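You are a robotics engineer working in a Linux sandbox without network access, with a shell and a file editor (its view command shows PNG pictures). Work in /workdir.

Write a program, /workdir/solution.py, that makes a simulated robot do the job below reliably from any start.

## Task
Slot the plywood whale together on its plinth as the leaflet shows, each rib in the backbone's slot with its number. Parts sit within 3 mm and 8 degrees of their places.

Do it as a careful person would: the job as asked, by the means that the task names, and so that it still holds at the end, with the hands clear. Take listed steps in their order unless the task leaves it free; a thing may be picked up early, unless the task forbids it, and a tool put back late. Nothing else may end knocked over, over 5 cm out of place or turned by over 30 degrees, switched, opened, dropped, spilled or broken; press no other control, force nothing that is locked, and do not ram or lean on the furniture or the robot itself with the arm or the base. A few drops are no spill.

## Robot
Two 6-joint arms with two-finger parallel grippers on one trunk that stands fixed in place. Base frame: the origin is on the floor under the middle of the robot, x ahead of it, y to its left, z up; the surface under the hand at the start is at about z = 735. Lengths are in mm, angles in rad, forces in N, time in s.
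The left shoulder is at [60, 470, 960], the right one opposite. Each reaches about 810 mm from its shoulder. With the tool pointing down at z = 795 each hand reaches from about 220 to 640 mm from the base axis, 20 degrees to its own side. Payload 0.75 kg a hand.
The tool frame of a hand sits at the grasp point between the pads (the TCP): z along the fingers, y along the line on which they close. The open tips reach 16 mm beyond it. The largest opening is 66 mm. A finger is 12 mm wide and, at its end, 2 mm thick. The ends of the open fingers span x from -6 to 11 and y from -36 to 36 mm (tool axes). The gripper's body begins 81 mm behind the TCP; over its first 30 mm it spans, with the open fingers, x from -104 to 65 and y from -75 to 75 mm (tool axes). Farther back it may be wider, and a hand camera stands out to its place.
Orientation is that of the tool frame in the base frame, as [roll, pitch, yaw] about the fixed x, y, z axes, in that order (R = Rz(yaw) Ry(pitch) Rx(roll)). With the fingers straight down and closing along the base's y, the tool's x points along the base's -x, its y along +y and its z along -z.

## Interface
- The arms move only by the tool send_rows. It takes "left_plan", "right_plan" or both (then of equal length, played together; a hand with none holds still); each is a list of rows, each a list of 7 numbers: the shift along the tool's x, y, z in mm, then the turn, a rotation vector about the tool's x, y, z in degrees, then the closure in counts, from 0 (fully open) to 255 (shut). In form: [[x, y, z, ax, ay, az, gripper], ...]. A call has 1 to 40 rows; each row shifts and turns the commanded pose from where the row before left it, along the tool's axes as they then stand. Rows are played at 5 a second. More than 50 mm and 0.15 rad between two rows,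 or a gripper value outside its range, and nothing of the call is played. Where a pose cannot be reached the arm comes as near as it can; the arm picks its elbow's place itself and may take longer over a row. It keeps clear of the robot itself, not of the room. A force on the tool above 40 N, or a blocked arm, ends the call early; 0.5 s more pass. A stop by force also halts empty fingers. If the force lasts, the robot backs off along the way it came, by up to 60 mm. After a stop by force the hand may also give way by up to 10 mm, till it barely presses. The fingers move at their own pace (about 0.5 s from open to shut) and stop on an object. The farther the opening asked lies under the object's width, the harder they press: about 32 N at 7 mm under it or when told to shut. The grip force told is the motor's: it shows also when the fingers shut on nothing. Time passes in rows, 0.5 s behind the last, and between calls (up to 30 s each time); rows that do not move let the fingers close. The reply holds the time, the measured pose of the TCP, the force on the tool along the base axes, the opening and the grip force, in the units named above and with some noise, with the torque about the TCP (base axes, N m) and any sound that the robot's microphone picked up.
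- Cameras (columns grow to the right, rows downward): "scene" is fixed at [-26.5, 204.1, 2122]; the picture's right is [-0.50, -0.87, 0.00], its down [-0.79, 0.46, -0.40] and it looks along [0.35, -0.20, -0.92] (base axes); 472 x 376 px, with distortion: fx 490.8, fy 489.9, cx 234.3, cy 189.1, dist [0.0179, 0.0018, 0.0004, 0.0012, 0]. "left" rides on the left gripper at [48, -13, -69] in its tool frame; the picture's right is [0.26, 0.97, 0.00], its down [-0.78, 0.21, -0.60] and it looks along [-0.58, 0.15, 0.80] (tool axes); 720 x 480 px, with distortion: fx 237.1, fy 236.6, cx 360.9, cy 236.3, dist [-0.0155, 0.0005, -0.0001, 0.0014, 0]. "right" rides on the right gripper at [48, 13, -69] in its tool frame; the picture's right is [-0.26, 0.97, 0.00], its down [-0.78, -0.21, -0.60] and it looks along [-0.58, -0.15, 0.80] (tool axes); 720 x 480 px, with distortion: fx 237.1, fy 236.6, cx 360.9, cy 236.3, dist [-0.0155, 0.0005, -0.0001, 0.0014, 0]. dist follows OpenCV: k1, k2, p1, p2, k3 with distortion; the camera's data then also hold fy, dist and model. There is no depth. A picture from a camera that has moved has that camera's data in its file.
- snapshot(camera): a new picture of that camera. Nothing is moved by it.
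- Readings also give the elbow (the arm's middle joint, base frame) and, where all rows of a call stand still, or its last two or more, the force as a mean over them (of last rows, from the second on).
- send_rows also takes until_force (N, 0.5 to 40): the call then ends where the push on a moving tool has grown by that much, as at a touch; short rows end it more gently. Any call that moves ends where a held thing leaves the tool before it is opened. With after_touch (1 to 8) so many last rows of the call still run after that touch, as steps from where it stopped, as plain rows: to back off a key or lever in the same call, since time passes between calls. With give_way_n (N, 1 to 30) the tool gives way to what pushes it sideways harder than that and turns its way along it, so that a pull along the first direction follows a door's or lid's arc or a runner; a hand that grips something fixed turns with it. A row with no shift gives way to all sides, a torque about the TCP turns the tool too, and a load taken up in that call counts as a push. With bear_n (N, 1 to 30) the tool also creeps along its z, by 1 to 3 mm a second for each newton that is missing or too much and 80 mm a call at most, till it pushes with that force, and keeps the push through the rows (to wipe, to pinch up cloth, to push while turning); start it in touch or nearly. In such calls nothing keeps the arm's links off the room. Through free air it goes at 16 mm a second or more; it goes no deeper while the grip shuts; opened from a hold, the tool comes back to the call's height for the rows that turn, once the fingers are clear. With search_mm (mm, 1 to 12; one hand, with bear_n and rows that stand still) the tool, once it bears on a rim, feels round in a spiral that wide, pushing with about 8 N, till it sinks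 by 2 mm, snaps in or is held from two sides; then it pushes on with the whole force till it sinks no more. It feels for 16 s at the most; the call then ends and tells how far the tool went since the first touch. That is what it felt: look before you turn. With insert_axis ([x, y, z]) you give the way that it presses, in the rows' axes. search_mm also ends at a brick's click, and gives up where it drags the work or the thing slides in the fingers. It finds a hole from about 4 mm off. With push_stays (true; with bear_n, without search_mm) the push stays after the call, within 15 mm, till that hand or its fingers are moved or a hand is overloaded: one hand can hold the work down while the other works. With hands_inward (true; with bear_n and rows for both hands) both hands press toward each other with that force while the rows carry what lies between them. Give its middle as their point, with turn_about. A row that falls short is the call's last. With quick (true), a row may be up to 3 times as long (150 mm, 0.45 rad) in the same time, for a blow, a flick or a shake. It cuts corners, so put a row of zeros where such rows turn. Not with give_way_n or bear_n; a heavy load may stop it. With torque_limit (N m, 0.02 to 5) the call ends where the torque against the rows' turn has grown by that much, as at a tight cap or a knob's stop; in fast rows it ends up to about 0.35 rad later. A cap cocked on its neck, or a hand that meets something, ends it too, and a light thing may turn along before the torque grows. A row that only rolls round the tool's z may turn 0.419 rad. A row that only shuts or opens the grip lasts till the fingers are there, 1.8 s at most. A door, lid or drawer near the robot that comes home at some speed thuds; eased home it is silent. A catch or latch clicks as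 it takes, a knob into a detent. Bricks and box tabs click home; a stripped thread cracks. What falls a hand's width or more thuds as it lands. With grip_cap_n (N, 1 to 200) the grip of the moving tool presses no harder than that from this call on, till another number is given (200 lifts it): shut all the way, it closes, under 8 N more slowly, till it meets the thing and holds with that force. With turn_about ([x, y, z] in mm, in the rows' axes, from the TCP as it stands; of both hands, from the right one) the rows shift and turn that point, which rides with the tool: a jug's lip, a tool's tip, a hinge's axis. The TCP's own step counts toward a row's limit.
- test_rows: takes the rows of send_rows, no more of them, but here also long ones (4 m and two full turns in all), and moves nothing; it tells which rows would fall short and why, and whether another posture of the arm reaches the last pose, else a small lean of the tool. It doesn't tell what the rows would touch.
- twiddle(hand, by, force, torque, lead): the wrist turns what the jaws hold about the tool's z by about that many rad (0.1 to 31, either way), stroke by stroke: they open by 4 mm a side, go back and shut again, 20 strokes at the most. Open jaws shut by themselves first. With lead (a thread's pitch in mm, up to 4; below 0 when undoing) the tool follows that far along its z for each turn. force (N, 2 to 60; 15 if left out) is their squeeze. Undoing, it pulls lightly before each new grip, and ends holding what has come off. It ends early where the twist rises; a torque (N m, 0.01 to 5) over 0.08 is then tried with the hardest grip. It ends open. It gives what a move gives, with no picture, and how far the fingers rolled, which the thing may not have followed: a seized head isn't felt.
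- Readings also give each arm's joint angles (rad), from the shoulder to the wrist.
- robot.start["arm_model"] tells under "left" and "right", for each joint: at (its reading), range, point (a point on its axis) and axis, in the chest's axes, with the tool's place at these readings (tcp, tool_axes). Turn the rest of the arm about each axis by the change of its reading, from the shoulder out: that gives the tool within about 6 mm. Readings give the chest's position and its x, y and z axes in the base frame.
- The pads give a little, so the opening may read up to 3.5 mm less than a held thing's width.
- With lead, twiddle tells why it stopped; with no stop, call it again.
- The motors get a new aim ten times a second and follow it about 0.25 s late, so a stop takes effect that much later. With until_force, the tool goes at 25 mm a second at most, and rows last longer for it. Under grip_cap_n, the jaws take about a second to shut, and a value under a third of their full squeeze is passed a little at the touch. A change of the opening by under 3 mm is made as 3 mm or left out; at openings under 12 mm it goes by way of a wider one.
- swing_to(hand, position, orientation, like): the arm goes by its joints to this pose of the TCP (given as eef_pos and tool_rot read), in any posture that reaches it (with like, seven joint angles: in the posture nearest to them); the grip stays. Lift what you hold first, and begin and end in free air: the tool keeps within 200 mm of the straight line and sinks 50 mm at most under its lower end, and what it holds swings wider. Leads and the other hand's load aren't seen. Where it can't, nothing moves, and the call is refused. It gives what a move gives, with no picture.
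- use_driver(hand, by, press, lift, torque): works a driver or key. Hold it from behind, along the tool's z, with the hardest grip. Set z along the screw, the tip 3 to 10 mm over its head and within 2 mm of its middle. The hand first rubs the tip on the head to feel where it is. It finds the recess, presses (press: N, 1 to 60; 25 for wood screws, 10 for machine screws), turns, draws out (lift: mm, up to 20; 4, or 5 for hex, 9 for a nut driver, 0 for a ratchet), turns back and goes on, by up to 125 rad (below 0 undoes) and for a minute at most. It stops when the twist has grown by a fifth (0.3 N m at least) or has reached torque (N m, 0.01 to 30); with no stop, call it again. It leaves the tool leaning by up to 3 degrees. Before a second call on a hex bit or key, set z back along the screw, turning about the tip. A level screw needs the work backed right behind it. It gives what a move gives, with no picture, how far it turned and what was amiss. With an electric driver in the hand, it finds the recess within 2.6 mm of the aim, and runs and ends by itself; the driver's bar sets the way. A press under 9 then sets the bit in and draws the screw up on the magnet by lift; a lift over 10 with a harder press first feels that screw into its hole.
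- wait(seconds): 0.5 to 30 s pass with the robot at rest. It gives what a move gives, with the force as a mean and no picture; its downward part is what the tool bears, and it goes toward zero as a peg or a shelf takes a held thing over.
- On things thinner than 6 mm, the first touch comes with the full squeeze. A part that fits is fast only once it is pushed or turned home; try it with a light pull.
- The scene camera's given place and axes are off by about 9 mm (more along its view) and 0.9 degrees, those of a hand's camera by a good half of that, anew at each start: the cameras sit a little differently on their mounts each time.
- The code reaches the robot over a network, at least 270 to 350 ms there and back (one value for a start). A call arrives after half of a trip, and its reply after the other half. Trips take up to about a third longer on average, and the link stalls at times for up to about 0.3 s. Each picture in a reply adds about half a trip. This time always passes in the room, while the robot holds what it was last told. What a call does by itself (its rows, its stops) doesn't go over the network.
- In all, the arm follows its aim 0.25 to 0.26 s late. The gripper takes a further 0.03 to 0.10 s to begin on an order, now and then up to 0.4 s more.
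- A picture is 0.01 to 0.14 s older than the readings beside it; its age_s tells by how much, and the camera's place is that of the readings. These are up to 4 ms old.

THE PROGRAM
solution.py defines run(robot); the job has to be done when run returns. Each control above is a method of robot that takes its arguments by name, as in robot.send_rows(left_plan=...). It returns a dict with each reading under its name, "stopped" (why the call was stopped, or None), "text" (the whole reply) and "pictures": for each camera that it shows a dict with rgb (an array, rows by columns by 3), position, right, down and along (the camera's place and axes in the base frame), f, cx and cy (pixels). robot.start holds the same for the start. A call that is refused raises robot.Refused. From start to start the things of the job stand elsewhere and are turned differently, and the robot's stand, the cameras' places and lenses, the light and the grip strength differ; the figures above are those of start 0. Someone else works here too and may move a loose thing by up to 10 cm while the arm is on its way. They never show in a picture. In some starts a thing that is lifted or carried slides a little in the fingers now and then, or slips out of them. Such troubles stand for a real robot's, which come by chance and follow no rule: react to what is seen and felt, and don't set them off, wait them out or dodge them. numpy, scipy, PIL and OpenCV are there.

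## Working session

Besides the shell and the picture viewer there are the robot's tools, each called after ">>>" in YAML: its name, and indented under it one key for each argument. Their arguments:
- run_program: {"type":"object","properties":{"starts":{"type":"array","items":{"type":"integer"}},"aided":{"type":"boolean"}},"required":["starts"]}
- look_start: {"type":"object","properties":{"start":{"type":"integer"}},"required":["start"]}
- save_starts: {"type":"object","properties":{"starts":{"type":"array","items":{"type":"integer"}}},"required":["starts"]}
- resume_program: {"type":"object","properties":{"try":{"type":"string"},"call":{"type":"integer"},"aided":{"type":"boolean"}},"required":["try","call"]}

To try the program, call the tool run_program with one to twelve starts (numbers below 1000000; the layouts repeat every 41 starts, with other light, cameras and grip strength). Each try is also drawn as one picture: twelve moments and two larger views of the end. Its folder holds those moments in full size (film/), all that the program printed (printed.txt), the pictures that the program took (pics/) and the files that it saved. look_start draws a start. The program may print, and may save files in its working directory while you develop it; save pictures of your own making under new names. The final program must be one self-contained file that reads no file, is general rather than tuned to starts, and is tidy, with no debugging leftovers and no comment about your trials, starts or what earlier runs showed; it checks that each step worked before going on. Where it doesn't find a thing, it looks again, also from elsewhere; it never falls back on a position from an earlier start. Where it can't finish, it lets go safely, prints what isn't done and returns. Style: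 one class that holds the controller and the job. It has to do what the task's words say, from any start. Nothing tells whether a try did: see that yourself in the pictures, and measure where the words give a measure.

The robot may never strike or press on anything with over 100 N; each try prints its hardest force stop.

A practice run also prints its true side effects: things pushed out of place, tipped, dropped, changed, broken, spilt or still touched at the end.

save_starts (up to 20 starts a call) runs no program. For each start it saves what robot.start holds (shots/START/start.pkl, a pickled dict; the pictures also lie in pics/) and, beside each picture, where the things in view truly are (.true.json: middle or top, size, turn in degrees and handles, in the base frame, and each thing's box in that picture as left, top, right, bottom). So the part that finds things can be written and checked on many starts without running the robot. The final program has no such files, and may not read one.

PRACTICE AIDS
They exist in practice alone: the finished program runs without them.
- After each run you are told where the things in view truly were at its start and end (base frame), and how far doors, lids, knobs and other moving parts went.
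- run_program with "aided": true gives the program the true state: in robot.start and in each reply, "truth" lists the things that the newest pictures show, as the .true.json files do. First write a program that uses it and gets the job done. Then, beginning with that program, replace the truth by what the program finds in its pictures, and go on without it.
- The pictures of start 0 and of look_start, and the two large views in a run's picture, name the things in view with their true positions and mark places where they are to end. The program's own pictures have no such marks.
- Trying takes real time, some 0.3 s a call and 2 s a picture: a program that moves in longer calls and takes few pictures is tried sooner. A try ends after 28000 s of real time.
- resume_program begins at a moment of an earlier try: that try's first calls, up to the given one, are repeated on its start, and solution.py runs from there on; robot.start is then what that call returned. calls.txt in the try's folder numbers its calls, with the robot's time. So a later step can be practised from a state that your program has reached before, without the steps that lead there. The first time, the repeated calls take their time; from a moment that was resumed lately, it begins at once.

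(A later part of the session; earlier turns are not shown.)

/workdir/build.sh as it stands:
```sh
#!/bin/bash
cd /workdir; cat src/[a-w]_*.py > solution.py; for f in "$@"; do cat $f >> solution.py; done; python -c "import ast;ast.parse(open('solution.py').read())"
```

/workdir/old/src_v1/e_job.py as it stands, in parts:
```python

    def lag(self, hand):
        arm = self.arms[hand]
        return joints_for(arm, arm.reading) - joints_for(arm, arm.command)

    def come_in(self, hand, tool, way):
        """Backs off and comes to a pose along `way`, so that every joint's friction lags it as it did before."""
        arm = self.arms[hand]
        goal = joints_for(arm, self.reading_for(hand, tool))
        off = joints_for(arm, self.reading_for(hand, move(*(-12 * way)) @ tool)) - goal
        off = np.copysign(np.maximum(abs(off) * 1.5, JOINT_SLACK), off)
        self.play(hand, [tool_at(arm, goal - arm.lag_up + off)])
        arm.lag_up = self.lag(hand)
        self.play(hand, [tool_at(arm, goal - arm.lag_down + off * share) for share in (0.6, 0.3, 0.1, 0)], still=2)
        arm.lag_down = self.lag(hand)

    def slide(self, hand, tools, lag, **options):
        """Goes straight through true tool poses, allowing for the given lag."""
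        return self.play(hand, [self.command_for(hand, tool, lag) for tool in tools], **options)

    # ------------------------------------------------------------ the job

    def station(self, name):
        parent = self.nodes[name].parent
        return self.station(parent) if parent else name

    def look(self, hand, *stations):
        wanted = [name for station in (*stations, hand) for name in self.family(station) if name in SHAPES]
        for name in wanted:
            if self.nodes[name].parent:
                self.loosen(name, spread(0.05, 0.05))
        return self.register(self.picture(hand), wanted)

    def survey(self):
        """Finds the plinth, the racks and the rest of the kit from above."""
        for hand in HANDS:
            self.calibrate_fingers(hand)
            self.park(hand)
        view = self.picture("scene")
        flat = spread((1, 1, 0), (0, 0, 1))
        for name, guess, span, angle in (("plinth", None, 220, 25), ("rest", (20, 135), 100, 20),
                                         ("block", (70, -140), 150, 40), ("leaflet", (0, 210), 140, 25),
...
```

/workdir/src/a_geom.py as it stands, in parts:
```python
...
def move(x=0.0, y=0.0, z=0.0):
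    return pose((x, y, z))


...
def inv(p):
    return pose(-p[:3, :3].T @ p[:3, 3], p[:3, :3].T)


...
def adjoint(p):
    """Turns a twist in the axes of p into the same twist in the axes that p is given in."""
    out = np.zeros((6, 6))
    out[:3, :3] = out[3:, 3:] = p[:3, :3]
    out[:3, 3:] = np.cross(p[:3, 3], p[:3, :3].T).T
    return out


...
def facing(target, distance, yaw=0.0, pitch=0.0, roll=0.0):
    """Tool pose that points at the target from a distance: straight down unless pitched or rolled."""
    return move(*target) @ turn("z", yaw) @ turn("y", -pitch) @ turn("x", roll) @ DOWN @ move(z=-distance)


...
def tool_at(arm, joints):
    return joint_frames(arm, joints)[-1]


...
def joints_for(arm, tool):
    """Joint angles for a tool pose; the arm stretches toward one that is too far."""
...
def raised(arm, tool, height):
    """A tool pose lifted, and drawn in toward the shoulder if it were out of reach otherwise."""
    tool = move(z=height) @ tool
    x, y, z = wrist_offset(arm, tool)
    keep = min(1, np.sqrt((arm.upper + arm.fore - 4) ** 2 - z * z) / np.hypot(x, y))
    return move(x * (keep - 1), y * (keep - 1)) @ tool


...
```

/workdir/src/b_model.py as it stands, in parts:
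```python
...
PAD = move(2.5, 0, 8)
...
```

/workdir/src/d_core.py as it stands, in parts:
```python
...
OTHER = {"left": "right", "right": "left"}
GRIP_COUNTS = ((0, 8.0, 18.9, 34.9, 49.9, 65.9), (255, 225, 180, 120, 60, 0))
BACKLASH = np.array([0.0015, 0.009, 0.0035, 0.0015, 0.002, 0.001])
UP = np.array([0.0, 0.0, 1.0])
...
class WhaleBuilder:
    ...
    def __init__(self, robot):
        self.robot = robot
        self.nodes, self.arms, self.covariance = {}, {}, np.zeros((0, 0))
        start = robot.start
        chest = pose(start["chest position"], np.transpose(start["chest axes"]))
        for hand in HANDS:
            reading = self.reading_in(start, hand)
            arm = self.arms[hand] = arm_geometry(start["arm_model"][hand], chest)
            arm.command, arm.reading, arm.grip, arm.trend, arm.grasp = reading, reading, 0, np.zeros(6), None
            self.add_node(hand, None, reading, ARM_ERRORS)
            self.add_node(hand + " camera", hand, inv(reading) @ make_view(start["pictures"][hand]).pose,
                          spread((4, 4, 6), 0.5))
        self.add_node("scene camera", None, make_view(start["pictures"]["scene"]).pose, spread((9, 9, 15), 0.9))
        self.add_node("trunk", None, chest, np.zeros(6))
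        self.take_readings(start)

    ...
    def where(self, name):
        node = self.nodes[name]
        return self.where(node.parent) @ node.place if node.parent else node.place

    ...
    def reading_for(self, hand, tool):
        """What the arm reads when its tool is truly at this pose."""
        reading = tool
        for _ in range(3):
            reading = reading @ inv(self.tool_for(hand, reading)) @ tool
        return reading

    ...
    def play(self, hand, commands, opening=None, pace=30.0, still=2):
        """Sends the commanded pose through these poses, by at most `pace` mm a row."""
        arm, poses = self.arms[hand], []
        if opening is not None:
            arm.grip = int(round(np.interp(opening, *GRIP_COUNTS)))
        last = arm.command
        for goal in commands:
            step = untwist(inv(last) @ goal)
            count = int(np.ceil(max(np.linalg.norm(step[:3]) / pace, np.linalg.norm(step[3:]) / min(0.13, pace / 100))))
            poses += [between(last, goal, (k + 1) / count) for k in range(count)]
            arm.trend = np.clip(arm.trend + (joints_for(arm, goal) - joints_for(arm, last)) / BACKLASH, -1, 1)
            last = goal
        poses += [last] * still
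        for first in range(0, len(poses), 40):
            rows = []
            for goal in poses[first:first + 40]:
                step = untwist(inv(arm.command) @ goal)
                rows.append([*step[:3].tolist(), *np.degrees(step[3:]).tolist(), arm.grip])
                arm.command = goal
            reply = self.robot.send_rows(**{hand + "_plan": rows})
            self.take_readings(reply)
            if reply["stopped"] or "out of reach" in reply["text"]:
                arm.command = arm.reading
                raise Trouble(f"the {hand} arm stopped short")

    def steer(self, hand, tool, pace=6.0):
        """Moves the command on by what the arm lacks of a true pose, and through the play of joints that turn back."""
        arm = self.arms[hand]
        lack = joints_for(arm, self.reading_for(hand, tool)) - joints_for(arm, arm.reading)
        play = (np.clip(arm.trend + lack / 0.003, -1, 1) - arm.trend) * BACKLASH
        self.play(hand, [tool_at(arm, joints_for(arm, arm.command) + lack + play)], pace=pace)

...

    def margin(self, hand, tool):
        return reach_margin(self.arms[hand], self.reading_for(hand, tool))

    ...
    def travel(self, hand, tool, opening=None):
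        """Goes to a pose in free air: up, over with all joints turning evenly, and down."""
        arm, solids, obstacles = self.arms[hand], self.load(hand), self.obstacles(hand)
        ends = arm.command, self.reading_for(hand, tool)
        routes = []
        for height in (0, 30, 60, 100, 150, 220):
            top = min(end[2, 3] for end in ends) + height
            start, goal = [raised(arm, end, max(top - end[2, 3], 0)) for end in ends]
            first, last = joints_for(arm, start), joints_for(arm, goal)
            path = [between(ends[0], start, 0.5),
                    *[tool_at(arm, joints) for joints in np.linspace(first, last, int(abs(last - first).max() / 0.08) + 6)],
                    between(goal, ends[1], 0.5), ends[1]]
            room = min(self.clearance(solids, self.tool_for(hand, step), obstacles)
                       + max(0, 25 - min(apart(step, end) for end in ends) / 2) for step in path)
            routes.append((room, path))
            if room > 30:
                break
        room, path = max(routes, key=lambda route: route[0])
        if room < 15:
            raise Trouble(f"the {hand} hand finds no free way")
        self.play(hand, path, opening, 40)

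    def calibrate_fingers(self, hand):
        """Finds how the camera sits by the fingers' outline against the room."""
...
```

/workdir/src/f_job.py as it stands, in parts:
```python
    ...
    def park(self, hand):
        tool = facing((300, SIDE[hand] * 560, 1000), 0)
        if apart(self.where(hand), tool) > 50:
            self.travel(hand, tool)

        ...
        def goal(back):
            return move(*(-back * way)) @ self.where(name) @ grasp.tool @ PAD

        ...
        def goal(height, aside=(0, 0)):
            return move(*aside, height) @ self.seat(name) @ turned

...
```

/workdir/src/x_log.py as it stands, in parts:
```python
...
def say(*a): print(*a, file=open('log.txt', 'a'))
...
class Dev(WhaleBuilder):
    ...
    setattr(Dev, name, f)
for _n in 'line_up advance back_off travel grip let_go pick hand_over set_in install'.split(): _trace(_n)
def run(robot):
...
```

View /workdir/v/w.png

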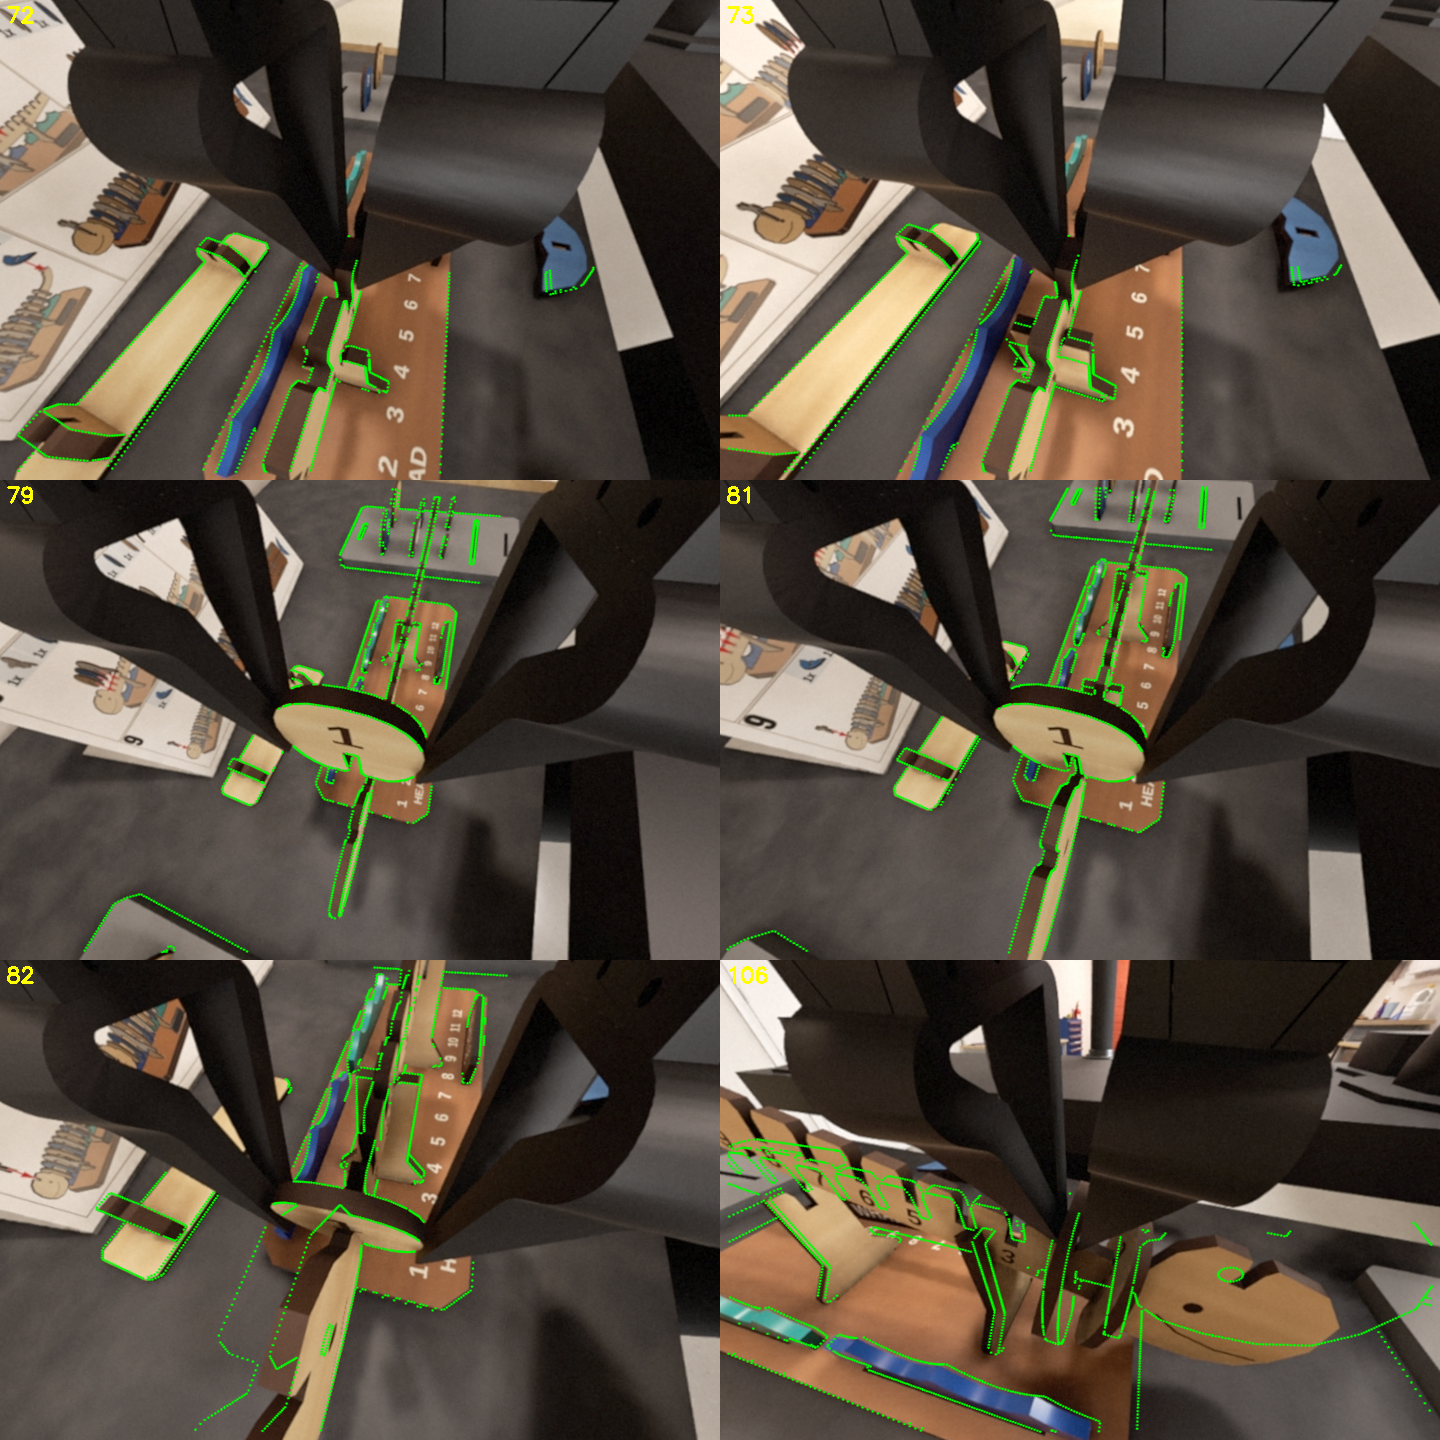

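```bash
cd /workdir && python - <<'EOF'
p='/workdir/src/d_core.py'; s=open(p).read()
s=s.replace("BACKLASH = np.array([0.0015, 0.009, 0.0035, 0.0015, 0.002, 0.001])","FRICTION = np.array([0.003, 0.012, 0.006, 0.002, 0.002, 0.002])")
s=s.replace('''            arm.command, arm.reading, arm.grip, arm.trend, arm.grasp = reading, reading, 0, np.zeros(6), None
''','''            arm.command, arm.reading, arm.grip, arm.grasp = reading, reading, 0, None
            arm.friction, arm.sag, arm.trend = FRICTION, np.zeros(6), np.zeros(6)
''')
s=s.replace("/ BACKLASH, -1, 1)\n            last","/ arm.friction, -1, 1)\n            last")
a=s.index("    def steer("); b=s.index("    def margin(")
s=s[:a]+'''    def lag(self, hand):
        arm = self.arms[hand]
        return joints_for(arm, arm.reading) - joints_for(arm, arm.command)

    def drive(self, hand, change, pace=6.0, free=True):
        """Turns the joints by these angles, commanding each as far beyond as its sag and its friction ask.

        In free air, what each joint then lacks corrects those two.
        """
        arm = self.arms[hand]
        way = np.sign(change) * (abs(change) > 0.0008)
        turning = way * arm.trend < 0.8
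        expected = np.where(way, arm.sag - way * arm.friction, self.lag(hand))
        self.play(hand, [tool_at(arm, joints_for(arm, arm.reading) + change * abs(way) - expected)], pace=pace)
        if free:
            miss = (self.lag(hand) - expected) * abs(way)
            arm.sag = arm.sag + miss * np.where(turning, 0.35, 0.5)
            arm.friction = np.clip(arm.friction - 0.2 * miss * way * turning, FRICTION / 2, FRICTION * 2)

    def steer(self, hand, tool, pace=6.0, free=True):
        """Moves to a true pose near by."""
        arm = self.arms[hand]
        self.drive(hand, joints_for(arm, self.reading_for(hand, tool)) - joints_for(arm, arm.reading), pace, free)

    def advance(self, hand, focus, goal, way, stride=4.0, free=True):
        """Takes a frame that rides on the tool along `way` to its goal, stride by stride; tells whether it got there."""
        def left():
            return (goal[:3, 3] - (self.where(hand) @ focus)[:3, 3]) @ way

        count = int(np.ceil(max(left(), 0.1) / stride))
        for back in np.linspace(left(), 0, count + 1)[1:]:
            self.steer(hand, move(*(-back * way)) @ goal @ inv(focus), max(stride / 2, 2.5), free)
            if left() - back > 4 + stride / 2:
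                return False
        return True

    def enter(self, hand, focus, goal, tolerance=0.45, free=True, joints=(3, 4)):
        """Lowers a frame that rides on the tool onto its goal by the shoulder alone, so that no other joint jerks.

        First the wrist is trimmed till the shoulder's arc leads there.
        """
        used = [1, *joints]
        for _ in range(12):
            levers = (adjoint(inv(focus)) @ self.nodes[hand].basis[:, 12:18])[:3]
            change = np.zeros(6)
            change[used] = np.linalg.solve(levers[:, used], (inv(self.where(hand) @ focus) @ goal)[:3, 3])
            trim = change * (abs(change) * np.linalg.norm(levers, axis=0) > tolerance) * (np.arange(6) != 1)
            if not trim.any():
                break
            self.drive(hand, trim, free=free)
        self.drive(hand, change * (np.arange(6) == 1), 2.5, False)
        return _

    def back_off(self, hand, way, careful, farther=0.0):
        """Draws the hand out along `way`, in small strides for the first stretch."""
        start = self.where(hand)
        self.advance(hand, PAD, move(*(careful * way)) @ start @ PAD, way, 5, False)
        if farther:
            self.steer(hand, raised(self.arms[hand], move(*((careful + farther) * way)) @ start, 0), 15)

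'''+s[b:]
s=s.replace('''        self.play(hand, path, opening, 40)
''','''        self.play(hand, path, opening, 40)
        arm.sag = self.lag(hand) + arm.trend * arm.friction
''')
open(p,'w').write(s)
p='/workdir/src/x_log.py'; s=open(p).read()
s=s.replace("'line_up advance","'enter advance")
open(p,'w').write(s)
EOF
cat > ex_d.py <<'EOF'

def run(robot):
    b = Dev(robot); out = []
    rng = np.random.default_rng(1); focus = move(0, 0, 60)
    for hand, tool in (('left', facing((372, 110, 900), 0, -80)), ('left', facing((600, 400, 900), 0, 0, 15)), ('right', facing((400, -100, 900), 0, 0)), ('right', facing((480, 0, 900), 0, 80, 10))):
        arm = b.arms[hand]; b.park(OTHER[hand])
        for k in range(8):
            t = move(*rng.uniform(-15, 15, 2)) @ tool; g = t @ focus
            def err(h): return (b.where(hand) @ focus)[:3, 3] - (move(z=h) @ g)[:3, 3]
            b.travel(hand, move(z=60) @ t)
            ok = b.advance(hand, focus, move(z=20) @ g, -UP, 14); e20 = err(20)
            ok2 = b.advance(hand, focus, move(z=5) @ g, -UP, 6); e5 = err(5)
            n = b.enter(hand, focus, g, joints=(3, 4) if k % 2 else (0, 2)); e0 = err(0)
            l = (adjoint(inv(focus)) @ b.nodes[hand].basis[:, 13])[:3]; l = (b.where(hand) @ focus)[:3, :3] @ l; cross = e0 - l * e0[2] / l[2]
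            es = []
            for h in range(-4, -25, -4):
                b.advance(hand, focus, move(z=h) @ g, -UP, 4.9, False); es.append(err(h))
            up = []
            for h in range(-19, 2, 5):
                b.advance(hand, focus, move(z=h) @ g, UP, 8, False); up.append(err(h))
            say('RES', hand, k % 2, ok, ok2, 'n', n, 'e20', e20, 'e5', e5, 'cross', cross[:2], round(e0[2], 1), 'in', np.sqrt(np.mean(np.square(es), 0)), np.max(np.abs(es), 0), 'up', np.max(np.abs(up), 0), 'fr', 1000 * arm.friction)
EOF
./build.sh src/x_log.py ex_d.py; python fake.py 8; grep RES /tmp/fk/log.txt | head -3
```

```text
RES left 0 True True n 11 e20 [-0.47  0.52 -0.77] e5 [-0.06  0.07 -0.1 ] cross [-0.75  0.83] -1.0 in [0.77 0.85 4.35] [ 1.35  1.5  10.56] up [ 2.65  2.93 12.28] fr [ 3.  12.   3.   2.   1.2  2. ]
RES left 1 True True n 1 e20 [-1.1   1.27 -5.75] e5 [-0.62  0.71 -3.3 ] cross [ 0.01 -0.02] -1.6 in [0.42 0.48 2.18] [0.63 0.73 3.87] up [1.87 2.15 5.56] fr [3. 6. 3. 2. 1. 2.]
RES left 0 True True n 11 e20 [-0.45  0.53 -1.49] e5 [-0.06  0.07 -0.19] cross [-0.71  0.84] -1.0 in [0.54 0.64 2.13] [0.58 0.68 4.97] up [1.59 1.88 6.69] fr [3. 6. 3. 2. 1. 2.]
```

>>> run_program:
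  starts: [8,2]

```text
start 8: the program crashed; ended at 1212 s after 655 calls; force stops 0; side effects: none; picture: runs/015_start8/film.png
truly, at the start (base frame, mm): slotted plinth middle [378.0, 19.0, 745.0], turned -84.0 degrees; plywood leg middle [543.0, 434.0, 782.0], turned -89.0 degrees; plywood leg middle [553.0, -313.0, 782.0], turned -84.0 degrees; blue wave middle [273.0, 429.0, 757.0], turned -89.0 degrees; teal wave middle [338.0, -335.0, 757.0], turned -84.0 degrees; black name plate middle [284.0, -340.0, 756.0], turned -84.0 degrees; beige rib middle [328.0, 384.0, 772.0], turned -89.0 degrees; blue rib middle [382.0, 385.0, 776.0], turned -89.0 degrees; white flipper rib middle [435.0, 432.0, 779.0], turned -89.0 degrees; beige rib middle [490.0, 387.0, 780.0], turned -89.0 degrees; blue rib middle [488.0, 479.0, 779.0], turned -89.0 degrees; white rib middle [380.0, 477.0, 778.0], turned -89.0 degrees; beige rib middle [504.0, -364.0, 775.0], turned -84.0 degrees; blue rib middle [494.0, -273.0, 772.0], turned -84.0 degrees; white rib middle [440.0, -278.0, 769.0], turned -84.0 degrees; beige rib middle [396.0, -375.0, 766.0], turned -84.0 degrees
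truly, at the end (base frame, mm): slotted plinth middle [378.0, 19.0, 745.0], turned -84.0 degrees; plywood leg middle [543.0, 434.0, 782.0], turned -89.0 degrees; plywood leg middle [553.0, -313.0, 782.0], turned -84.0 degrees; blue wave middle [273.0, 429.0, 757.0], turned -89.0 degrees; beige rib middle [328.0, 384.0, 772.0], turned -89.0 degrees; blue rib middle [382.0, 385.0, 776.0], turned -89.0 degrees; white flipper rib middle [435.0, 432.0, 779.0], turned -89.0 degrees; beige rib middle [490.0, 387.0, 780.0], turned -89.0 degrees; blue rib middle [488.0, 479.0, 779.0], turned -89.0 degrees; white rib middle [380.0, 477.0, 778.0], turned -89.0 degrees; beige rib middle [504.0, -364.0, 775.0], turned -84.0 degrees; blue rib middle [494.0, -273.0, 772.0], turned -84.0 degrees; white rib middle [440.0, -278.0, 769.0], turned -84.0 degrees; blue rib middle [450.0, -370.0, 763.0], turned -84.0 degrees; white spout middle [326.0, 476.0, 771.0], turned -89.0 degrees; plywood backbone middle [511.0, 82.0, 781.0], turned -90.0 degrees
Traceback (most recent call last):
  File "solution.py", line 1423, in run
    b.travel(hand, move(z=60) @ t)
    ~~~~~~~~^^^^^^^^^^^^^^^^^^^^^^
  File "solution.py", line 1402, in f
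    try: return getattr(WhaleBuilder, name)(self, *a, **k)
                ~~~~~~~~~~~~~~~~~~~~~~~~~~~^^^^^^^^^^^^^^^
  File "solution.py", line 1058, in travel
    self.play(hand, path, opening, 40)
    ~~~~~~~~~^^^^^^^^^^^^^^^^^^^^^^^^^
  File "solution.py", line 1394, in play
    try: super().play(hand, commands, *a, **k)
         ~~~~~~~~~~~~^^^^^^^^^^^^^^^^^^^^^^^^^
  File "solution.py", line 949, in play
    raise Trouble(f"the {hand} arm stopped short")
<run_path>.Trouble: the right arm stopped short

start 2: the program crashed; ended at 1110 s after 621 calls; force stops 0; side effects: none; picture: runs/015_start2/film.png
truly, at the start (base frame, mm): slotted plinth middle [452.0, -46.0, 745.0], turned -92.0 degrees; plywood leg middle [558.0, 333.0, 782.0], turned -105.0 degrees; plywood leg middle [584.0, -384.0, 782.0], turned -77.0 degrees; blue wave middle [297.0, 404.0, 757.0], turned -105.0 degrees; teal wave middle [374.0, -431.0, 757.0], turned -77.0 degrees; black name plate middle [321.0, -443.0, 756.0], turned -77.0 degrees; beige rib middle [337.0, 345.0, 772.0], turned -105.0 degrees; blue rib middle [389.0, 331.0, 776.0], turned -105.0 degrees; white flipper rib middle [454.0, 361.0, 779.0], turned -105.0 degrees; beige rib middle [494.0, 302.0, 780.0], turned -105.0 degrees; blue rib middle [518.0, 391.0, 779.0], turned -105.0 degrees; white rib middle [414.0, 420.0, 778.0], turned -105.0 degrees; beige rib middle [542.0, -441.0, 775.0], turned -77.0 degrees; blue rib middle [522.0, -351.0, 772.0], turned -77.0 degrees; white rib middle [469.0, -363.0, 769.0], turned -77.0 degrees; beige rib middle [436.0, -464.0, 766.0], turned -77.0 degrees
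truly, at the end (base frame, mm): slotted plinth middle [452.0, -46.0, 745.0], turned -92.0 degrees; plywood leg middle [558.0, 333.0, 782.0], turned -105.0 degrees; plywood leg middle [584.0, -384.0, 782.0], turned -77.0 degrees; blue wave middle [297.0, 404.0, 757.0], turned -105.0 degrees; beige rib middle [337.0, 345.0, 772.0], turned -105.0 degrees; blue rib middle [389.0, 331.0, 776.0], turned -105.0 degrees; white flipper rib middle [454.0, 361.0, 779.0], turned -105.0 degrees; beige rib middle [494.0, 302.0, 780.0], turned -105.0 degrees; blue rib middle [518.0, 391.0, 779.0], turned -105.0 degrees; white rib middle [414.0, 420.0, 778.0], turned -105.0 degrees; beige rib middle [542.0, -441.0, 775.0], turned -77.0 degrees; blue rib middle [522.0, -351.0, 772.0], turned -77.0 degrees; white rib middle [469.0, -363.0, 769.0], turned -77.0 degrees; beige rib middle [436.0, -464.0, 766.0], turned -77.0 degrees; blue rib middle [489.0, -452.0, 763.0], turned -77.0 degrees; white spout middle [362.0, 434.0, 771.0], turned -105.0 degrees
Traceback (most recent call last):
  File "solution.py", line 1423, in run
    b.travel(hand, move(z=60) @ t)
    ~~~~~~~~^^^^^^^^^^^^^^^^^^^^^^
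  File "solution.py", line 1402, in f
    try: return getattr(WhaleBuilder, name)(self, *a, **k)
                ~~~~~~~~~~~~~~~~~~~~~~~~~~~^^^^^^^^^^^^^^^
  File "solution.py", line 1058, in travel
    self.play(hand, path, opening, 40)
    ~~~~~~~~~^^^^^^^^^^^^^^^^^^^^^^^^^
  File "solution.py", line 1394, in play
    try: super().play(hand, commands, *a, **k)
         ~~~~~~~~~~~~^^^^^^^^^^^^^^^^^^^^^^^^^
  File "solution.py", line 949, in play
    raise Trouble(f"the {hand} arm stopped short")
<run_path>.Trouble: the right arm stopped short
```

```bash
cd /workdir; for s in 8 2; do grep RES runs/015_start$s/log.txt | sed 's/RES //; s/True/T/g; s/  */ /g' ; done
```

```text
left 0 T T n 0 e20 [ 0.83 -0.84 0. ] e5 [ 1.12 -1.51 3. ] cross [-0.49 0.18] -1.3 in [0.92 0.25 0.38] [1.46 0.38 0.5 ] up [0.97 1.37 2.4 ] fr [ 2.99 12. 6.29 2.66 1.24 2. ]
left 1 T T n 3 e20 [ 0.57 -0.68 0.5 ] e5 [ 0.07 -0.28 1.1 ] cross [-0.33 0.93] 0.8 in [0.21 0.43 1.19] [0.37 0.67 1.7 ] up [0.84 1.22 1.9 ] fr [ 2.99 11.78 7.75 2.51 3.72 2.44]
left 0 T T n 6 e20 [ 0.61 -0.61 0.1 ] e5 [-0.09 -0.21 0. ] cross [-0.07 -0. ] 2.2 in [1.7 2.4 2.27] [2.62 3.68 2.81] up [2.54 2.52 2.6 ] fr [ 2.98 11.78 5.77 2.4 3.67 2.46]
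left 1 T T n 6 e20 [ 0.45 -0.51 0.9 ] e5 [-0.1 0.06 -0.3 ] cross [0.01 0.68] 0.3 in [0.22 0.39 1.11] [0.32 0.58 1.6 ] up [1.6 2.32 2.5 ] fr [ 2.98 11.78 6.78 2.47 3.74 3.06]
left 0 T T n 5 e20 [-0. -1.5 1.3] e5 [0.5 0.05 0.5 ] cross [ 0.78 -1.45] 2.2 in [0.57 0.48 1.81] [1.06 0.69 2.5 ] up [1.67 2.87 1.9 ] fr [ 3.45 12.64 4.2 2.68 3.36 1.88]
left 1 T T n 7 e20 [ 1.74 -0.97 3.8 ] e5 [-1.24 0.38 -1. ] cross [ 0.11 -0.02] 3.7 in [0.77 1.81 1.28] [1.48 2.42 2. ] up [2.79 3.13 3.9 ] fr [ 3.09 13.63 5.66 1.5 2.03 2.48]
left 0 T T n 11 e20 [ 1.34 -0.6 1.3 ] e5 [ 0.26 1.4 -0.5 ] cross [0.57 1.15] -1.1 in [0.92 0.77 0.87] [1.16 1.42 1.8 ] up [1.62 1.92 1.9 ] fr [ 2.58 14.08 5.02 1.55 3.87 1.69]
left 1 T T n 2 e20 [-0.67 0.51 -0.7 ] e5 [1.11 0.35 0.3 ] cross [-1.58 1.36] -1.9 in [0.37 0.84 0.64] [0.62 1.28 1.1 ] up [1.04 1.07 1.4 ] fr [ 2.61 13.27 9.05 1.63 4. 1.67]
left 0 T T n 11 e20 [2.2 0.32 7.11] e5 [ 0.27 -0.29 0.87] cross [0.99 0.28] 3.2 in [2.11 0.98 2.59] [3.08 1.53 3.45] up [1.48 1.52 1.08] fr [ 3.24 13.89 5.93 2.28 4. 1.52]
left 1 T T n 11 e20 [ 2. -2.04 0.98] e5 [0.51 0.47 0.3 ] cross [0.35 0.15] -2.5 in [0.85 1.05 0.82] [1.5 1.42 1.37] up [1.48 0.81 1.57] fr [ 4.18 13.35 7.63 3.31 2.02 2.85]
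left 0 T T n 11 e20 [-0.28 2.14 -0.57] e5 [ 0.87 -0.29 1.35] cross [-2.49 0.93] -2.2 in [0.58 0.76 1.04] [1.01 1.08 1.73] up [2.09 1.85 4.27] fr [ 3.65 13.35 3.98 3.2 2.15 2.33]
left 1 T T n 7 e20 [ 1.43 -0.12 3.25] e5 [ 0.23 -1. 1.05] cross [ 1.39 -0.47] -0.1 in [0.76 0.34 1.11] [1.66 0.42 2.38] up [1.43 0.97 3.07] fr [ 3.37 13.46 6.54 2.76 2.67 1.24]
left 0 T T n 6 e20 [0.05 0.02 1.18] e5 [-0.22 0.58 0.13] cross [0.85 1.39] -4.2 in [2.1 0.97 3.16] [3.26 1.72 4.36] up [2.54 1.27 5.36] fr [ 3.48 13.96 6.63 3.1 1.75 2.52]
left 1 T T n 2 e20 [-0.55 0.82 2.25] e5 [-1.23 -0.58 -1.9 ] cross [-1.16 0.72] -1.5 in [0.76 0.86 0.77] [1.59 1.24 1.4 ] up [1.53 1.04 2.52] fr [ 3.73 15.31 8.15 4. 3.25 4. ]
left 0 T T n 3 e20 [-0.84 -0.39 -2.06] e5 [-0.11 1.13 0.5 ] cross [-2.37 -0.45] -4.0 in [0.73 1.02 1.49] [1.2 1.32 2.73] up [1.2 2.68 1.97] fr [ 4.32 14.84 7.71 4. 4. 4. ]
left 1 T T n 5 e20 [0.11 1.39 1.07] e5 [ 0.25 -1.27 -0.47] cross [ 0.16 -0.01] 0.1 in [0.73 1.19 0.58] [1.02 1.72 1.1 ] up [1.01 1.18 2.17] fr [ 4.9 14.84 8.99 3.05 4. 4. ]
right 0 T T n 11 e20 [ 2.3 -0.5 -0.4] e5 [0.92 0.1 1.3 ] cross [ 0.45 -0.44] -0.2 in [1.14 2. 2.51] [2.19 3.64 4.6 ] up [0.98 1.32 4.6 ] fr [ 3.09 12. 5.78 1.84 3.87 2.2 ]
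right 1 T T n 3 e20 [0.61 0.78 3.3 ] e5 [ 1.21 0.35 -1.2 ] cross [1.01 1. ] -0.1 in [1.02 1.3 0.69] [1.21 1.92 0.8 ] up [1.15 1.79 2.6 ] fr [ 3.47 13.38 8.18 1.86 4. 1.15]
right 0 T T n 7 e20 [ 0.93 -0.34 -0.1 ] e5 [-0.91 -0.95 0.8 ] cross [0.98 1.94] 1.5 in [0.78 0.78 0.86] [1.21 1.35 1.5 ] up [2.07 2.29 3.7 ] fr [ 2.94 14.74 6.6 1.8 4. 1.26]
right 1 T T n 4 e20 [ 0.92 -1.09 -0.9 ] e5 [ 0.54 -0.23 0.2 ] cross [-0.9 -1.25] -1.3 in [0.6 0.42 1.29] [0.86 0.71 1.7 ] up [2.5 1.23 1.1 ] fr [ 3.22 14.2 8.79 1.67 4. 1.1 ]
right 0 T T n 6 e20 [ 0.44 -1.39 -1.1 ] e5 [-0.96 0.62 -0.2 ] cross [-2.7 -1.29] -1.6 in [1.13 0.4 1.31] [1.34 0.84 2.1 ] up [0.96 1.24 2.3 ] fr [ 2.91 14.2 7.82 1. 4. 1.65]
right 1 T T n 4 e20 [-0.39 -0.83 -1.4 ] e5 [ 0.39 -0.4 -0.1 ] cross [0.43 0.6 ] 1.1 in [0.37 0.2 0.85] [0.71 0.29 1.6 ] up [1.29 1.31 3.2 ] fr [ 2.99 14.55 9.37 1.56 4. 1.91]
right 0 T T n 4 e20 [ 0.7 1.84 -0.2 ] e5 [1.44 0.33 1.2 ] cross [ 0.31 -0.76] 2.2 in [1.34 0.73 1.81] [1.94 1.13 2.5 ] up [1.4 0.68 2. ] fr [ 3.01 15.43 6.65 1.49 3.16 2.49]
right 1 T T n 2 e20 [ 1.53 -0.33 -2.7 ] e5 [2.11 1.94 0.3 ] cross [-1.8 -2.31] 0.2 in [0.79 1.14 1.41] [1.33 1.65 2.2 ] up [0.87 0.99 2. ] fr [ 2.97 14.11 8.67 1.76 3.39 1.99]
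left 0 T T n 10 e20 [0.73 0.15 0.3 ] e5 [-0.29 -0.02 0.7 ] cross [0.48 0.07] -0.7 in [1.72 1.03 0.52] [2.45 2.21 0.7 ] up [0.78 1.21 2.3 ] fr [ 2.87 12. 4.13 3.13 2.67 1.49]
left 1 T T n 8 e20 [ 1.24 -1.07 1.8 ] e5 [0.26 0.1 0.2 ] cross [-0.7 0.55] 0.6 in [0.5 1.87 0.91] [0.75 2.49 2. ] up [3.47 3.67 2.5 ] fr [ 2.38 11.91 3.48 3.29 2.98 1.04]
left 0 T T n 4 e20 [-0.09 0.59 -0.1 ] e5 [-0.65 0.78 -0.8 ] cross [ 1.07 -1.18] -0.5 in [0.99 0.51 1.02] [1.36 0.92 1.6 ] up [3.45 3.73 4.99] fr [ 2.42 11.91 4.33 4. 4. 2.56]
left 1 T T n 1 e20 [-0.32 0.47 1.3 ] e5 [-0.12 0.32 0.6 ] cross [ 0.19 -0.04] 0.8 in [0.83 1.15 1.6 ] [1.34 2.07 3.4 ] up [1.69 0.7 1.8 ] fr [ 2.87 12.81 6.24 3.62 4. 2.56]
left 0 T T n 11 e20 [1.1 0.22 1.7 ] e5 [-0.11 0.29 -0.5 ] cross [-0.88 0.06] -2.3 in [1.23 1.86 1.51] [2.46 2.47 2.2 ] up [1.56 2.47 2. ] fr [ 3.37 13.73 6.53 3.22 3.93 1.54]
left 1 T T n 2 e20 [-0.03 -1.27 -0.3 ] e5 [-0.54 1.08 -2.5 ] cross [ 1.25 -1.19] 0.7 in [1.18 0.99 1.15] [1.72 1.42 1.9 ] up [1.73 1.37 2.2 ] fr [ 3.11 13.69 6.47 2.51 3.32 1.9 ]
left 0 T T n 6 e20 [ 2.04 0.35 -0.2 ] e5 [-0.32 -0.67 0.3 ] cross [-1.24 -0.24] 0.5 in [0.48 0.77 0.89] [0.82 1.55 1.7 ] up [0.47 1.25 2.4 ] fr [ 2.38 13.63 6.16 2.57 3.51 2.53]
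left 1 T T n 1 e20 [-1.42 0.43 -4.1 ] e5 [ 0.93 1.07 -0.5 ] cross [-1.05 1.35] -1.5 in [0.71 0.97 0.86] [1.39 1.6 1.9 ] up [0.83 2.41 1.89] fr [ 2.69 11.93 6.91 3.28 3.57 1.73]
left 0 T T n 5 e20 [-0.82 -0.42 1.28] e5 [-0.98 -1.14 -0.34] cross [-0.28 -0.88] 0.6 in [1.02 0.66 1.18] [1.56 0.91 1.75] up [2.23 2.63 2.1 ] fr [ 2.55 12.99 3.65 3.25 3.57 2.22]
left 1 T T n 6 e20 [1.38 0.34 1.75] e5 [0.22 0.17 0.93] cross [-0.25 -0.32] -1.6 in [0.58 0.82 0.38] [0.71 1.06 0.63] up [1.94 1.38 3.03] fr [ 2.75 12.78 4.98 3.03 2.2 1.39]
left 0 T T n 3 e20 [0.22 0.82 1.33] e5 [0. 0.09 0.6 ] cross [-0.27 -1. ] -1.2 in [0.7 0.74 1.35] [1.33 0.9 2.66] up [1.82 3.32 4.03] fr [ 2.6 12.78 4.72 3.38 2.76 1.89]
left 1 T T n 5 e20 [ 1.36 -0.12 0.31] e5 [0.26 0.36 0.8 ] cross [0.45 0.5 ] 1.0 in [0.71 0.64 0.49] [1.36 1. 0.73] up [1.95 1.2 1.5 ] fr [ 2.04 12.97 6. 2.48 3.62 1. ]
left 0 T T n 4 e20 [0.54 0.63 1.75] e5 [ 0.45 -0.11 0.07] cross [-0.14 -0.49] 2.5 in [0.99 0.23 1.7 ] [1.85 0.35 2.08] up [0.63 0.78 1.26] fr [ 1.5 12.97 5.3 2.8 3.3 1.48]
left 1 T T n 10 e20 [0.07 0.99 0.5 ] e5 [0.66 0.96 0.58] cross [-0.39 -0.24] 0.3 in [0.82 0.8 0.72] [1.36 1.42 1.46] up [1.37 1.01 2.19] fr [ 2.28 13.25 7.67 2.47 2.38 1.48]
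left 0 T T n 2 e20 [-0.01 0.59 0.8 ] e5 [ 0.49 -0.01 -0.4 ] cross [-0.61 -0.5 ] 1.7 in [0.72 0.89 1.72] [1.06 1.01 2.25] up [2.33 0.79 0.84] fr [ 2.54 13.5 6.05 2.05 4. 1.5 ]
left 1 T T n 4 e20 [0.85 0.05 1.13] e5 [ 0.56 0.38 -1.24] cross [-0.12 -1.33] 0.7 in [0.74 0.44 0.61] [1.39 0.74 1.23] up [0.66 1.01 0.54] fr [ 1.83 13.5 7.18 1.88 4. 1.09]
right 0 T T n 2 e20 [-0.14 -0.3 -0.3 ] e5 [ 1.14 -0.91 -0.8 ] cross [0.49 1.07] 2.0 in [0.79 0.59 1.58] [1.3 0.94 2.8 ] up [1.26 0.44 3.4 ] fr [ 2.38 12. 5.53 2.28 2.53 1.45]
right 1 T T n 5 e20 [-0.79 0.48 0. ] e5 [ 0.83 -0.19 0.8 ] cross [-0.08 -0.5 ] 2.7 in [0.36 0.93 1.3 ] [0.67 1.5 1.9 ] up [1.23 0.85 1.6 ] fr [ 2.63 12.38 8.29 2.13 4. 1.77]
right 0 T T n 2 e20 [-0.19 0.58 0.2 ] e5 [-0.11 -0.73 0.3 ] cross [-0.23 -0.64] 0.9 in [0.68 0.87 1.44] [1.49 1.06 2.9 ] up [0.83 0.59 2.1 ] fr [ 2.62 12.97 7.12 2.14 4. 2.87]
right 1 T T n 6 e20 [ 0.5 -0.26 0.1 ] e5 [-0.18 -0.87 -1.2 ] cross [0.32 0.44] 1.1 in [0.23 0.39 1.34] [0.52 0.57 2.2 ] up [1.4 0.97 0.9 ] fr [ 2.58 13.57 6.36 2.55 3.21 1.85]
right 0 T T n 5 e20 [-0.16 -0.81 0.7 ] e5 [-1.64 1.02 -0.3 ] cross [1.05 1.48] 1.5 in [0.47 0.38 2.03] [0.8 0.64 3. ] up [2.12 1.95 2.7 ] fr [ 2.65 13.57 4.6 1.57 4. 3.2 ]
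right 1 T T n 8 e20 [0.03 0.39 0.2 ] e5 [ 0.21 -0.03 0.4 ] cross [ 0.11 -0.3 ] -0.7 in [0.34 0.42 0.55] [0.53 0.69 0.9 ] up [2.13 0.7 2.7 ] fr [ 2.47 13.86 4.95 1.79 4. 3.89]
right 0 T T n 7 e20 [-1.1 0.95 0.7 ] e5 [-0.18 0.18 -0.2 ] cross [-0.56 -1. ] -2.3 in [0.35 0.3 0.87] [0.8 0.44 1.5 ] up [0.78 1.06 2. ] fr [ 2.44 13.86 7.52 1.63 4. 2.64]
right 1 T T n 2 e20 [-0.03 -0.48 1.3 ] e5 [-0.75 -0.29 0.5 ] cross [1.46 1.13] 1.0 in [0.54 0.8 0.76] [0.71 1.03 1.2 ] up [1.47 1.63 0.6 ] fr [ 2.7 15.53 4.52 2.3 4. 3.43]
```

```bash
cd /workdir && grep -v RES runs/015_start8/log.txt | awk '/> enter/{c++; p=1} /> advance/{if(p&&c>=2&&c<=24&&c%2==0){print a; print b; print ""}; p=0} {a=b; b=$0}' | cut -c1-120; sed -n '/> enter/,/> advance/p' runs/015_start8/log.txt | sed -n 1,60p | cut -c1-120
```

```text
l t 60.2 at [361.6 122.9 903.8] lag [ -2   9  -2 -17  -4   6] F [2.5, -2.8, 3.5] op 65.9  
l t 61.9 at [361.2 124.  900.8] lag [ -2   7  -1 -21  -2  10] F [-1.5, 2.3, 1.4] op 65.9  

l t 164.8 at [382.2 107.3 900.9] lag [  3  13  -1 -21  -2   6] F [1.2, -1.3, 0.0] op 65.9  
l t 166.6 at [382.  107.8 900.3] lag [  3   8   0 -21  -2   6] F [1.2, -1.2, 2.4] op 65.9  

l t 267.0 at [379.7 110.6 905.6] lag [ -1  26   0 -20   8   6] F [4.4, -5.1, -1.8] op 65.9  
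l t 269.5 at [379.4 110.9 903.7] lag [ -1  -2   6 -20   2   6] F [-0.6, 0.8, 2.0] op 65.9  

l t 364.5 at [366.8 108.  902.6] lag [ -2   9  -2 -22   2   7] F [0.4, 0.1, 2.3] op 65.9  
l t 366.2 at [364.8 109.9 898.1] lag [ -1   5   4 -23   4   8] F [-4.5, 6.0, -0.7] op 65.9  

l t 482.2 at [591.8 392.4 901.5] lag [  0   7 -17 -13  14   2] F [2.2, -0.6, 2.4] op 65.9  
l t 484.1 at [591.3 392.6 897.6] lag [  1   4 -16 -16  15   3] F [-6.7, 1.2, 0.6] op 65.9  

l t 592.5 at [599.5 414.  900.5] lag [  1   7 -12 -17  12   4] F [0.2, 0.0, 1.4] op 65.9  
l t 594.3 at [600.4 413.7 899.8] lag [  1   2  -9 -17   3   4] F [4.2, -0.1, 3.2] op 65.9  

l t 688.9 at [601.7 393.7 902.9] lag [ -1   4 -16 -13   5   4] F [0.0, 0.3, 2.5] op 65.9  
l t 690.6 at [600.5 394.  898.7] lag [ -2   5 -18 -12  12  -1] F [-5.0, 1.1, 0.7] op 65.9  

l t 776.8 at [600.8 388.  900.3] lag [  0   8 -14 -12   3  -2] F [1.8, -0.4, 0.2] op 65.9  
l t 778.2 at [600.7 388.1 900.1] lag [  1   9 -15 -14   6  -3] F [1.2, 0.1, 0.5] op 65.9  

r t 894.7 at [404.  -87.4 901.1] lag [  2   6 -14   7  12  -1] F [-0.6, -2.2, 1.2] op 65.9  
r t 896.6 at [404.5 -86.4 899.9] lag [  2  -3 -12   6   4  -3] F [1.2, 1.6, 2.5] op 65.9  

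r t 989.3 at [ 399.1 -113.2  901.9] lag [ 1  1 -7  7  5 -3] F [-0.8, -0.8, 0.7] op 65.9  
r t 991.0 at [ 398.2 -114.1  898.7] lag [ 1 -3 -6  6  8 -3] F [-1.9, -1.4, 2.3] op 65.9  

r t 1087.1 at [ 402.9 -106.9  902.1] lag [-1  1 -7 10  6  1] F [3.1, 2.8, 1.9] op 65.9  
r t 1088.8 at [ 403.1 -106.5  901.1] lag [-1 -4 -6 10  1 -1] F [-0.6, -0.7, 1.5] op 65.9  

r t 1180.7 at [401.1 -91.6 905. ] lag [-1  4 -3  8 -2 -4] F [-4.4, -4.8, -0.9] op 65.9  
r t 1182.7 at [399.4 -93.5 900.2] lag [-1 -1 -6  8 10  0] F [-4.3, -4.1, 0.5] op 65.9  

 > enter left
l t 22.7 at [372.1 123.6 898.7] lag [  3   3   1 -18  -2   8] F [-0.2, 0.5, 3.7] op 65.9  
 > advance left 4.9 False
 > enter left
l t 57.2 at [361.2 123.6 905.4] lag [ -2   9  -7 -19  10  12] F [-1.2, 0.8, 1.6] op 65.9  
l t 58.7 at [362.  122.2 904.9] lag [ -1   9  -6 -19   4   7] F [0.9, -1.2, 2.6] op 65.9  
l t 60.2 at [361.6 122.9 903.8] lag [ -2   9  -2 -17  -4   6] F [2.5, -2.8, 3.5] op 65.9  
l t 61.9 at [361.2 124.  900.8] lag [ -2   7  -1 -21  -2  10] F [-1.5, 2.3, 1.4] op 65.9  
 > advance left 4.9 False
 > enter left
l t 103.5 at [367.3 106.1 904.8] lag [ -2  14   3 -19   5   2] F [-1.6, 2.0, -0.9] op 65.9  
l t 105.3 at [363.4 110.  898.9] lag [ -1  14   0 -19   2   4] F [4.2, -4.2, 0.7] op 65.9  
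l t 107.0 at [365.  109.6 900.5] lag [  3  14  10 -18   5   6] F [-4.3, 4.9, -2.3] op 65.9  
l t 108.5 at [367.5 107.4 904.2] lag [  2  14   4 -18   7   5] F [-1.3, 2.2, 0.3] op 65.9  
l t 110.0 at [367.8 106.9 904.2] lag [ -3  15   3 -20   6   6] F [-0.5, 1.1, 0.0] op 65.9  
l t 111.5 at [366.6 107.6 902.7] lag [ -4  13  -3 -18   2   6] F [2.3, -3.3, 2.8] op 65.9  
l t 113.3 at [366.5 107.5 902.2] lag [ -4   8  -2 -18   0   6] F [0.0, 0.0, 2.4] op 65.9  
 > advance left 4.9 False
 > enter left
l t 157.3 at [381.4 107.2 901.4] lag [  4  11   0 -21  -3   7] F [0.9, -1.7, 1.4] op 65.9  
l t 158.8 at [381.4 107.3 901.1] lag [  4  11   1 -21   3   7] F [-3.9, 3.6, 1.2] op 65.9  
l t 160.3 at [381.4 107.4 900.9] lag [  4  13  -1 -21   7   7] F [-6.8, 7.5, -0.7] op 65.9  
l t 161.8 at [381.8 107.6 901. ] lag [  3  13  -1 -21   8   6] F [-5.0, 5.1, 0.3] op 65.9  
l t 163.3 at [382.6 106.8 901. ] lag [  3  14  -2 -21   4   6] F [-0.4, 0.3, 1.9] op 65.9  
l t 164.8 at [382.2 107.3 900.9] lag [  3  13  -1 -21  -2   6] F [1.2, -1.3, 0.0] op 65.9  
l t 166.6 at [382.  107.8 900.3] lag [  3   8   0 -21  -2   6] F [1.2, -1.2, 2.4] op 65.9  
 > advance left 4.9 False
 > enter left
l t 206.6 at [375.5  93.9 906.6] lag [ -2  10   4 -14   3   5] F [-5.2, 7.2, -0.2] op 65.9  
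l t 208.3 at [374.9  95.7 904. ] lag [ -1  10  -3 -19  -1   9] F [2.2, -3.3, 2.0] op 65.9  
l t 209.8 at [374.3  95.  903.9] lag [ -3  10  -3 -19  -1   9] F [1.7, -1.9, 1.4] op 65.9  
l t 211.3 at [373.3  96.2 902.2] lag [ -3  10   1 -20  -1   8] F [3.6, -4.0, 2.3] op 65.9  
l t 212.9 at [374.1  94.6 905.5] lag [ -2  10   3 -18   5   7] F [-5.5, 7.1, -1.6] op 65.9  
l t 214.8 at [374.3  93.8 902.2] lag [ -1   3   3 -20  -1   6] F [-1.2, 1.5, 2.3] op 65.9  
 > advance left 4.9 False
 > enter left
l t 258.0 at [379.6 111.  904.8] lag [ -2  30  -4 -20   5   4] F [6.9, -9.0, -0.7] op 65.9  
l t 259.5 at [379.1 110.7 904.9] lag [ -1  29  -2 -19   8   3] F [1.5, -3.0, -1.5] op 65.9  
l t 261.0 at [379.2 110.6 905.3] lag [ -1  29  -3 -17  11   3] F [2.0, -2.8, -2.1] op 65.9  
l t 262.6 at [379.2 110.6 905.5] lag [ -1  28  -3 -17  12   3] F [1.0, -1.8, -2.7] op 65.9  
l t 264.1 at [380.5 109.7 905.5] lag [ -1  28  -2 -18   4   4] F [7.8, -8.3, -0.3] op 65.9  
l t 265.5 at [379.  111.5 905.3] lag [ -1  26   1 -20   5   5] F [1.4, -1.1, -2.7] op 65.9  
l t 267.0 at [379.7 110.6 905.6] lag [ -1  26   0 -20   8   6] F [4.4, -5.1, -1.8] op 65.9  
l t 269.5 at [379.4 110.9 903.7] lag [ -1  -2   6 -20   2   6] F [-0.6, 0.8, 2.0] op 65.9  
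 > advance left 4.9 False
 > enter left
l t 309.2 at [369.6 116.8 907.3] lag [ -7   5   8 -20   5  -1] F [-2.2, 3.1, 0.6] op 65.9  
l t 310.9 at [367.3 117.2 904.1] lag [ -5   5   2 -20  -3   2] F [-1.1, 0.4, 0.3] op 65.9  
l t 312.4 at [365.8 119.2 902.3] lag [  2   5   4 -20   0   6] F [-2.4, 3.1, 0.3] op 65.9  
l t 314.1 at [368.9 116.9 905.9] lag [  0   6   7 -20   2   2] F [-5.7, 6.7, -1.2] op 65.9  
l t 315.6 at [368.  116.  905.7] lag [ -4   6  -4 -20   1   5] F [0.6, -0.3, 2.1] op 65.9  
l t 317.1 at [366.9 117.2 902.6] lag [  4   7   1 -20  -4   5] F [1.0, -1.4, 1.0] op 65.9  
l t 318.6 at [367.1 119.  901.4] lag [  2   8   2 -20  -4   5] F [-0.1, -0.4, 0.5] op 65.9  
l t 320.2 at [365.9 118.  902.9] lag [ -3   8   8 -21   5   4] F [-5.9, 5.4, -0.3] op 65.9  
l t 321.7 at [368.6 118.1 904.2] lag [  0   8   9 -21   3   4] F [-3.0, 2.9, -0.7] op 65.9  
l t 323.2 at [367.9 116.6 904.2] lag [ -3   7  -1 -21  -2   3] F [1.3, -0.7, 1.5] op 65.9  
l t 324.8 at [367.1 117.5 902.9] lag [ -4   8  -3 -19   0   3] F [2.7, -2.4, 2.4] op 65.9  
l t 326.2 at [367.3 118.  902.6] lag [  2   9  -2 -20   0   2] F [-0.6, 0.7, 0.9] op 65.9  
l t 328.2 at [367.6 119.4 898.9] lag [ -1   4  -1 -20   1  -1] F [-1.1, 1.1, 1.6] op 65.9  
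 > advance left 4.9 False
```

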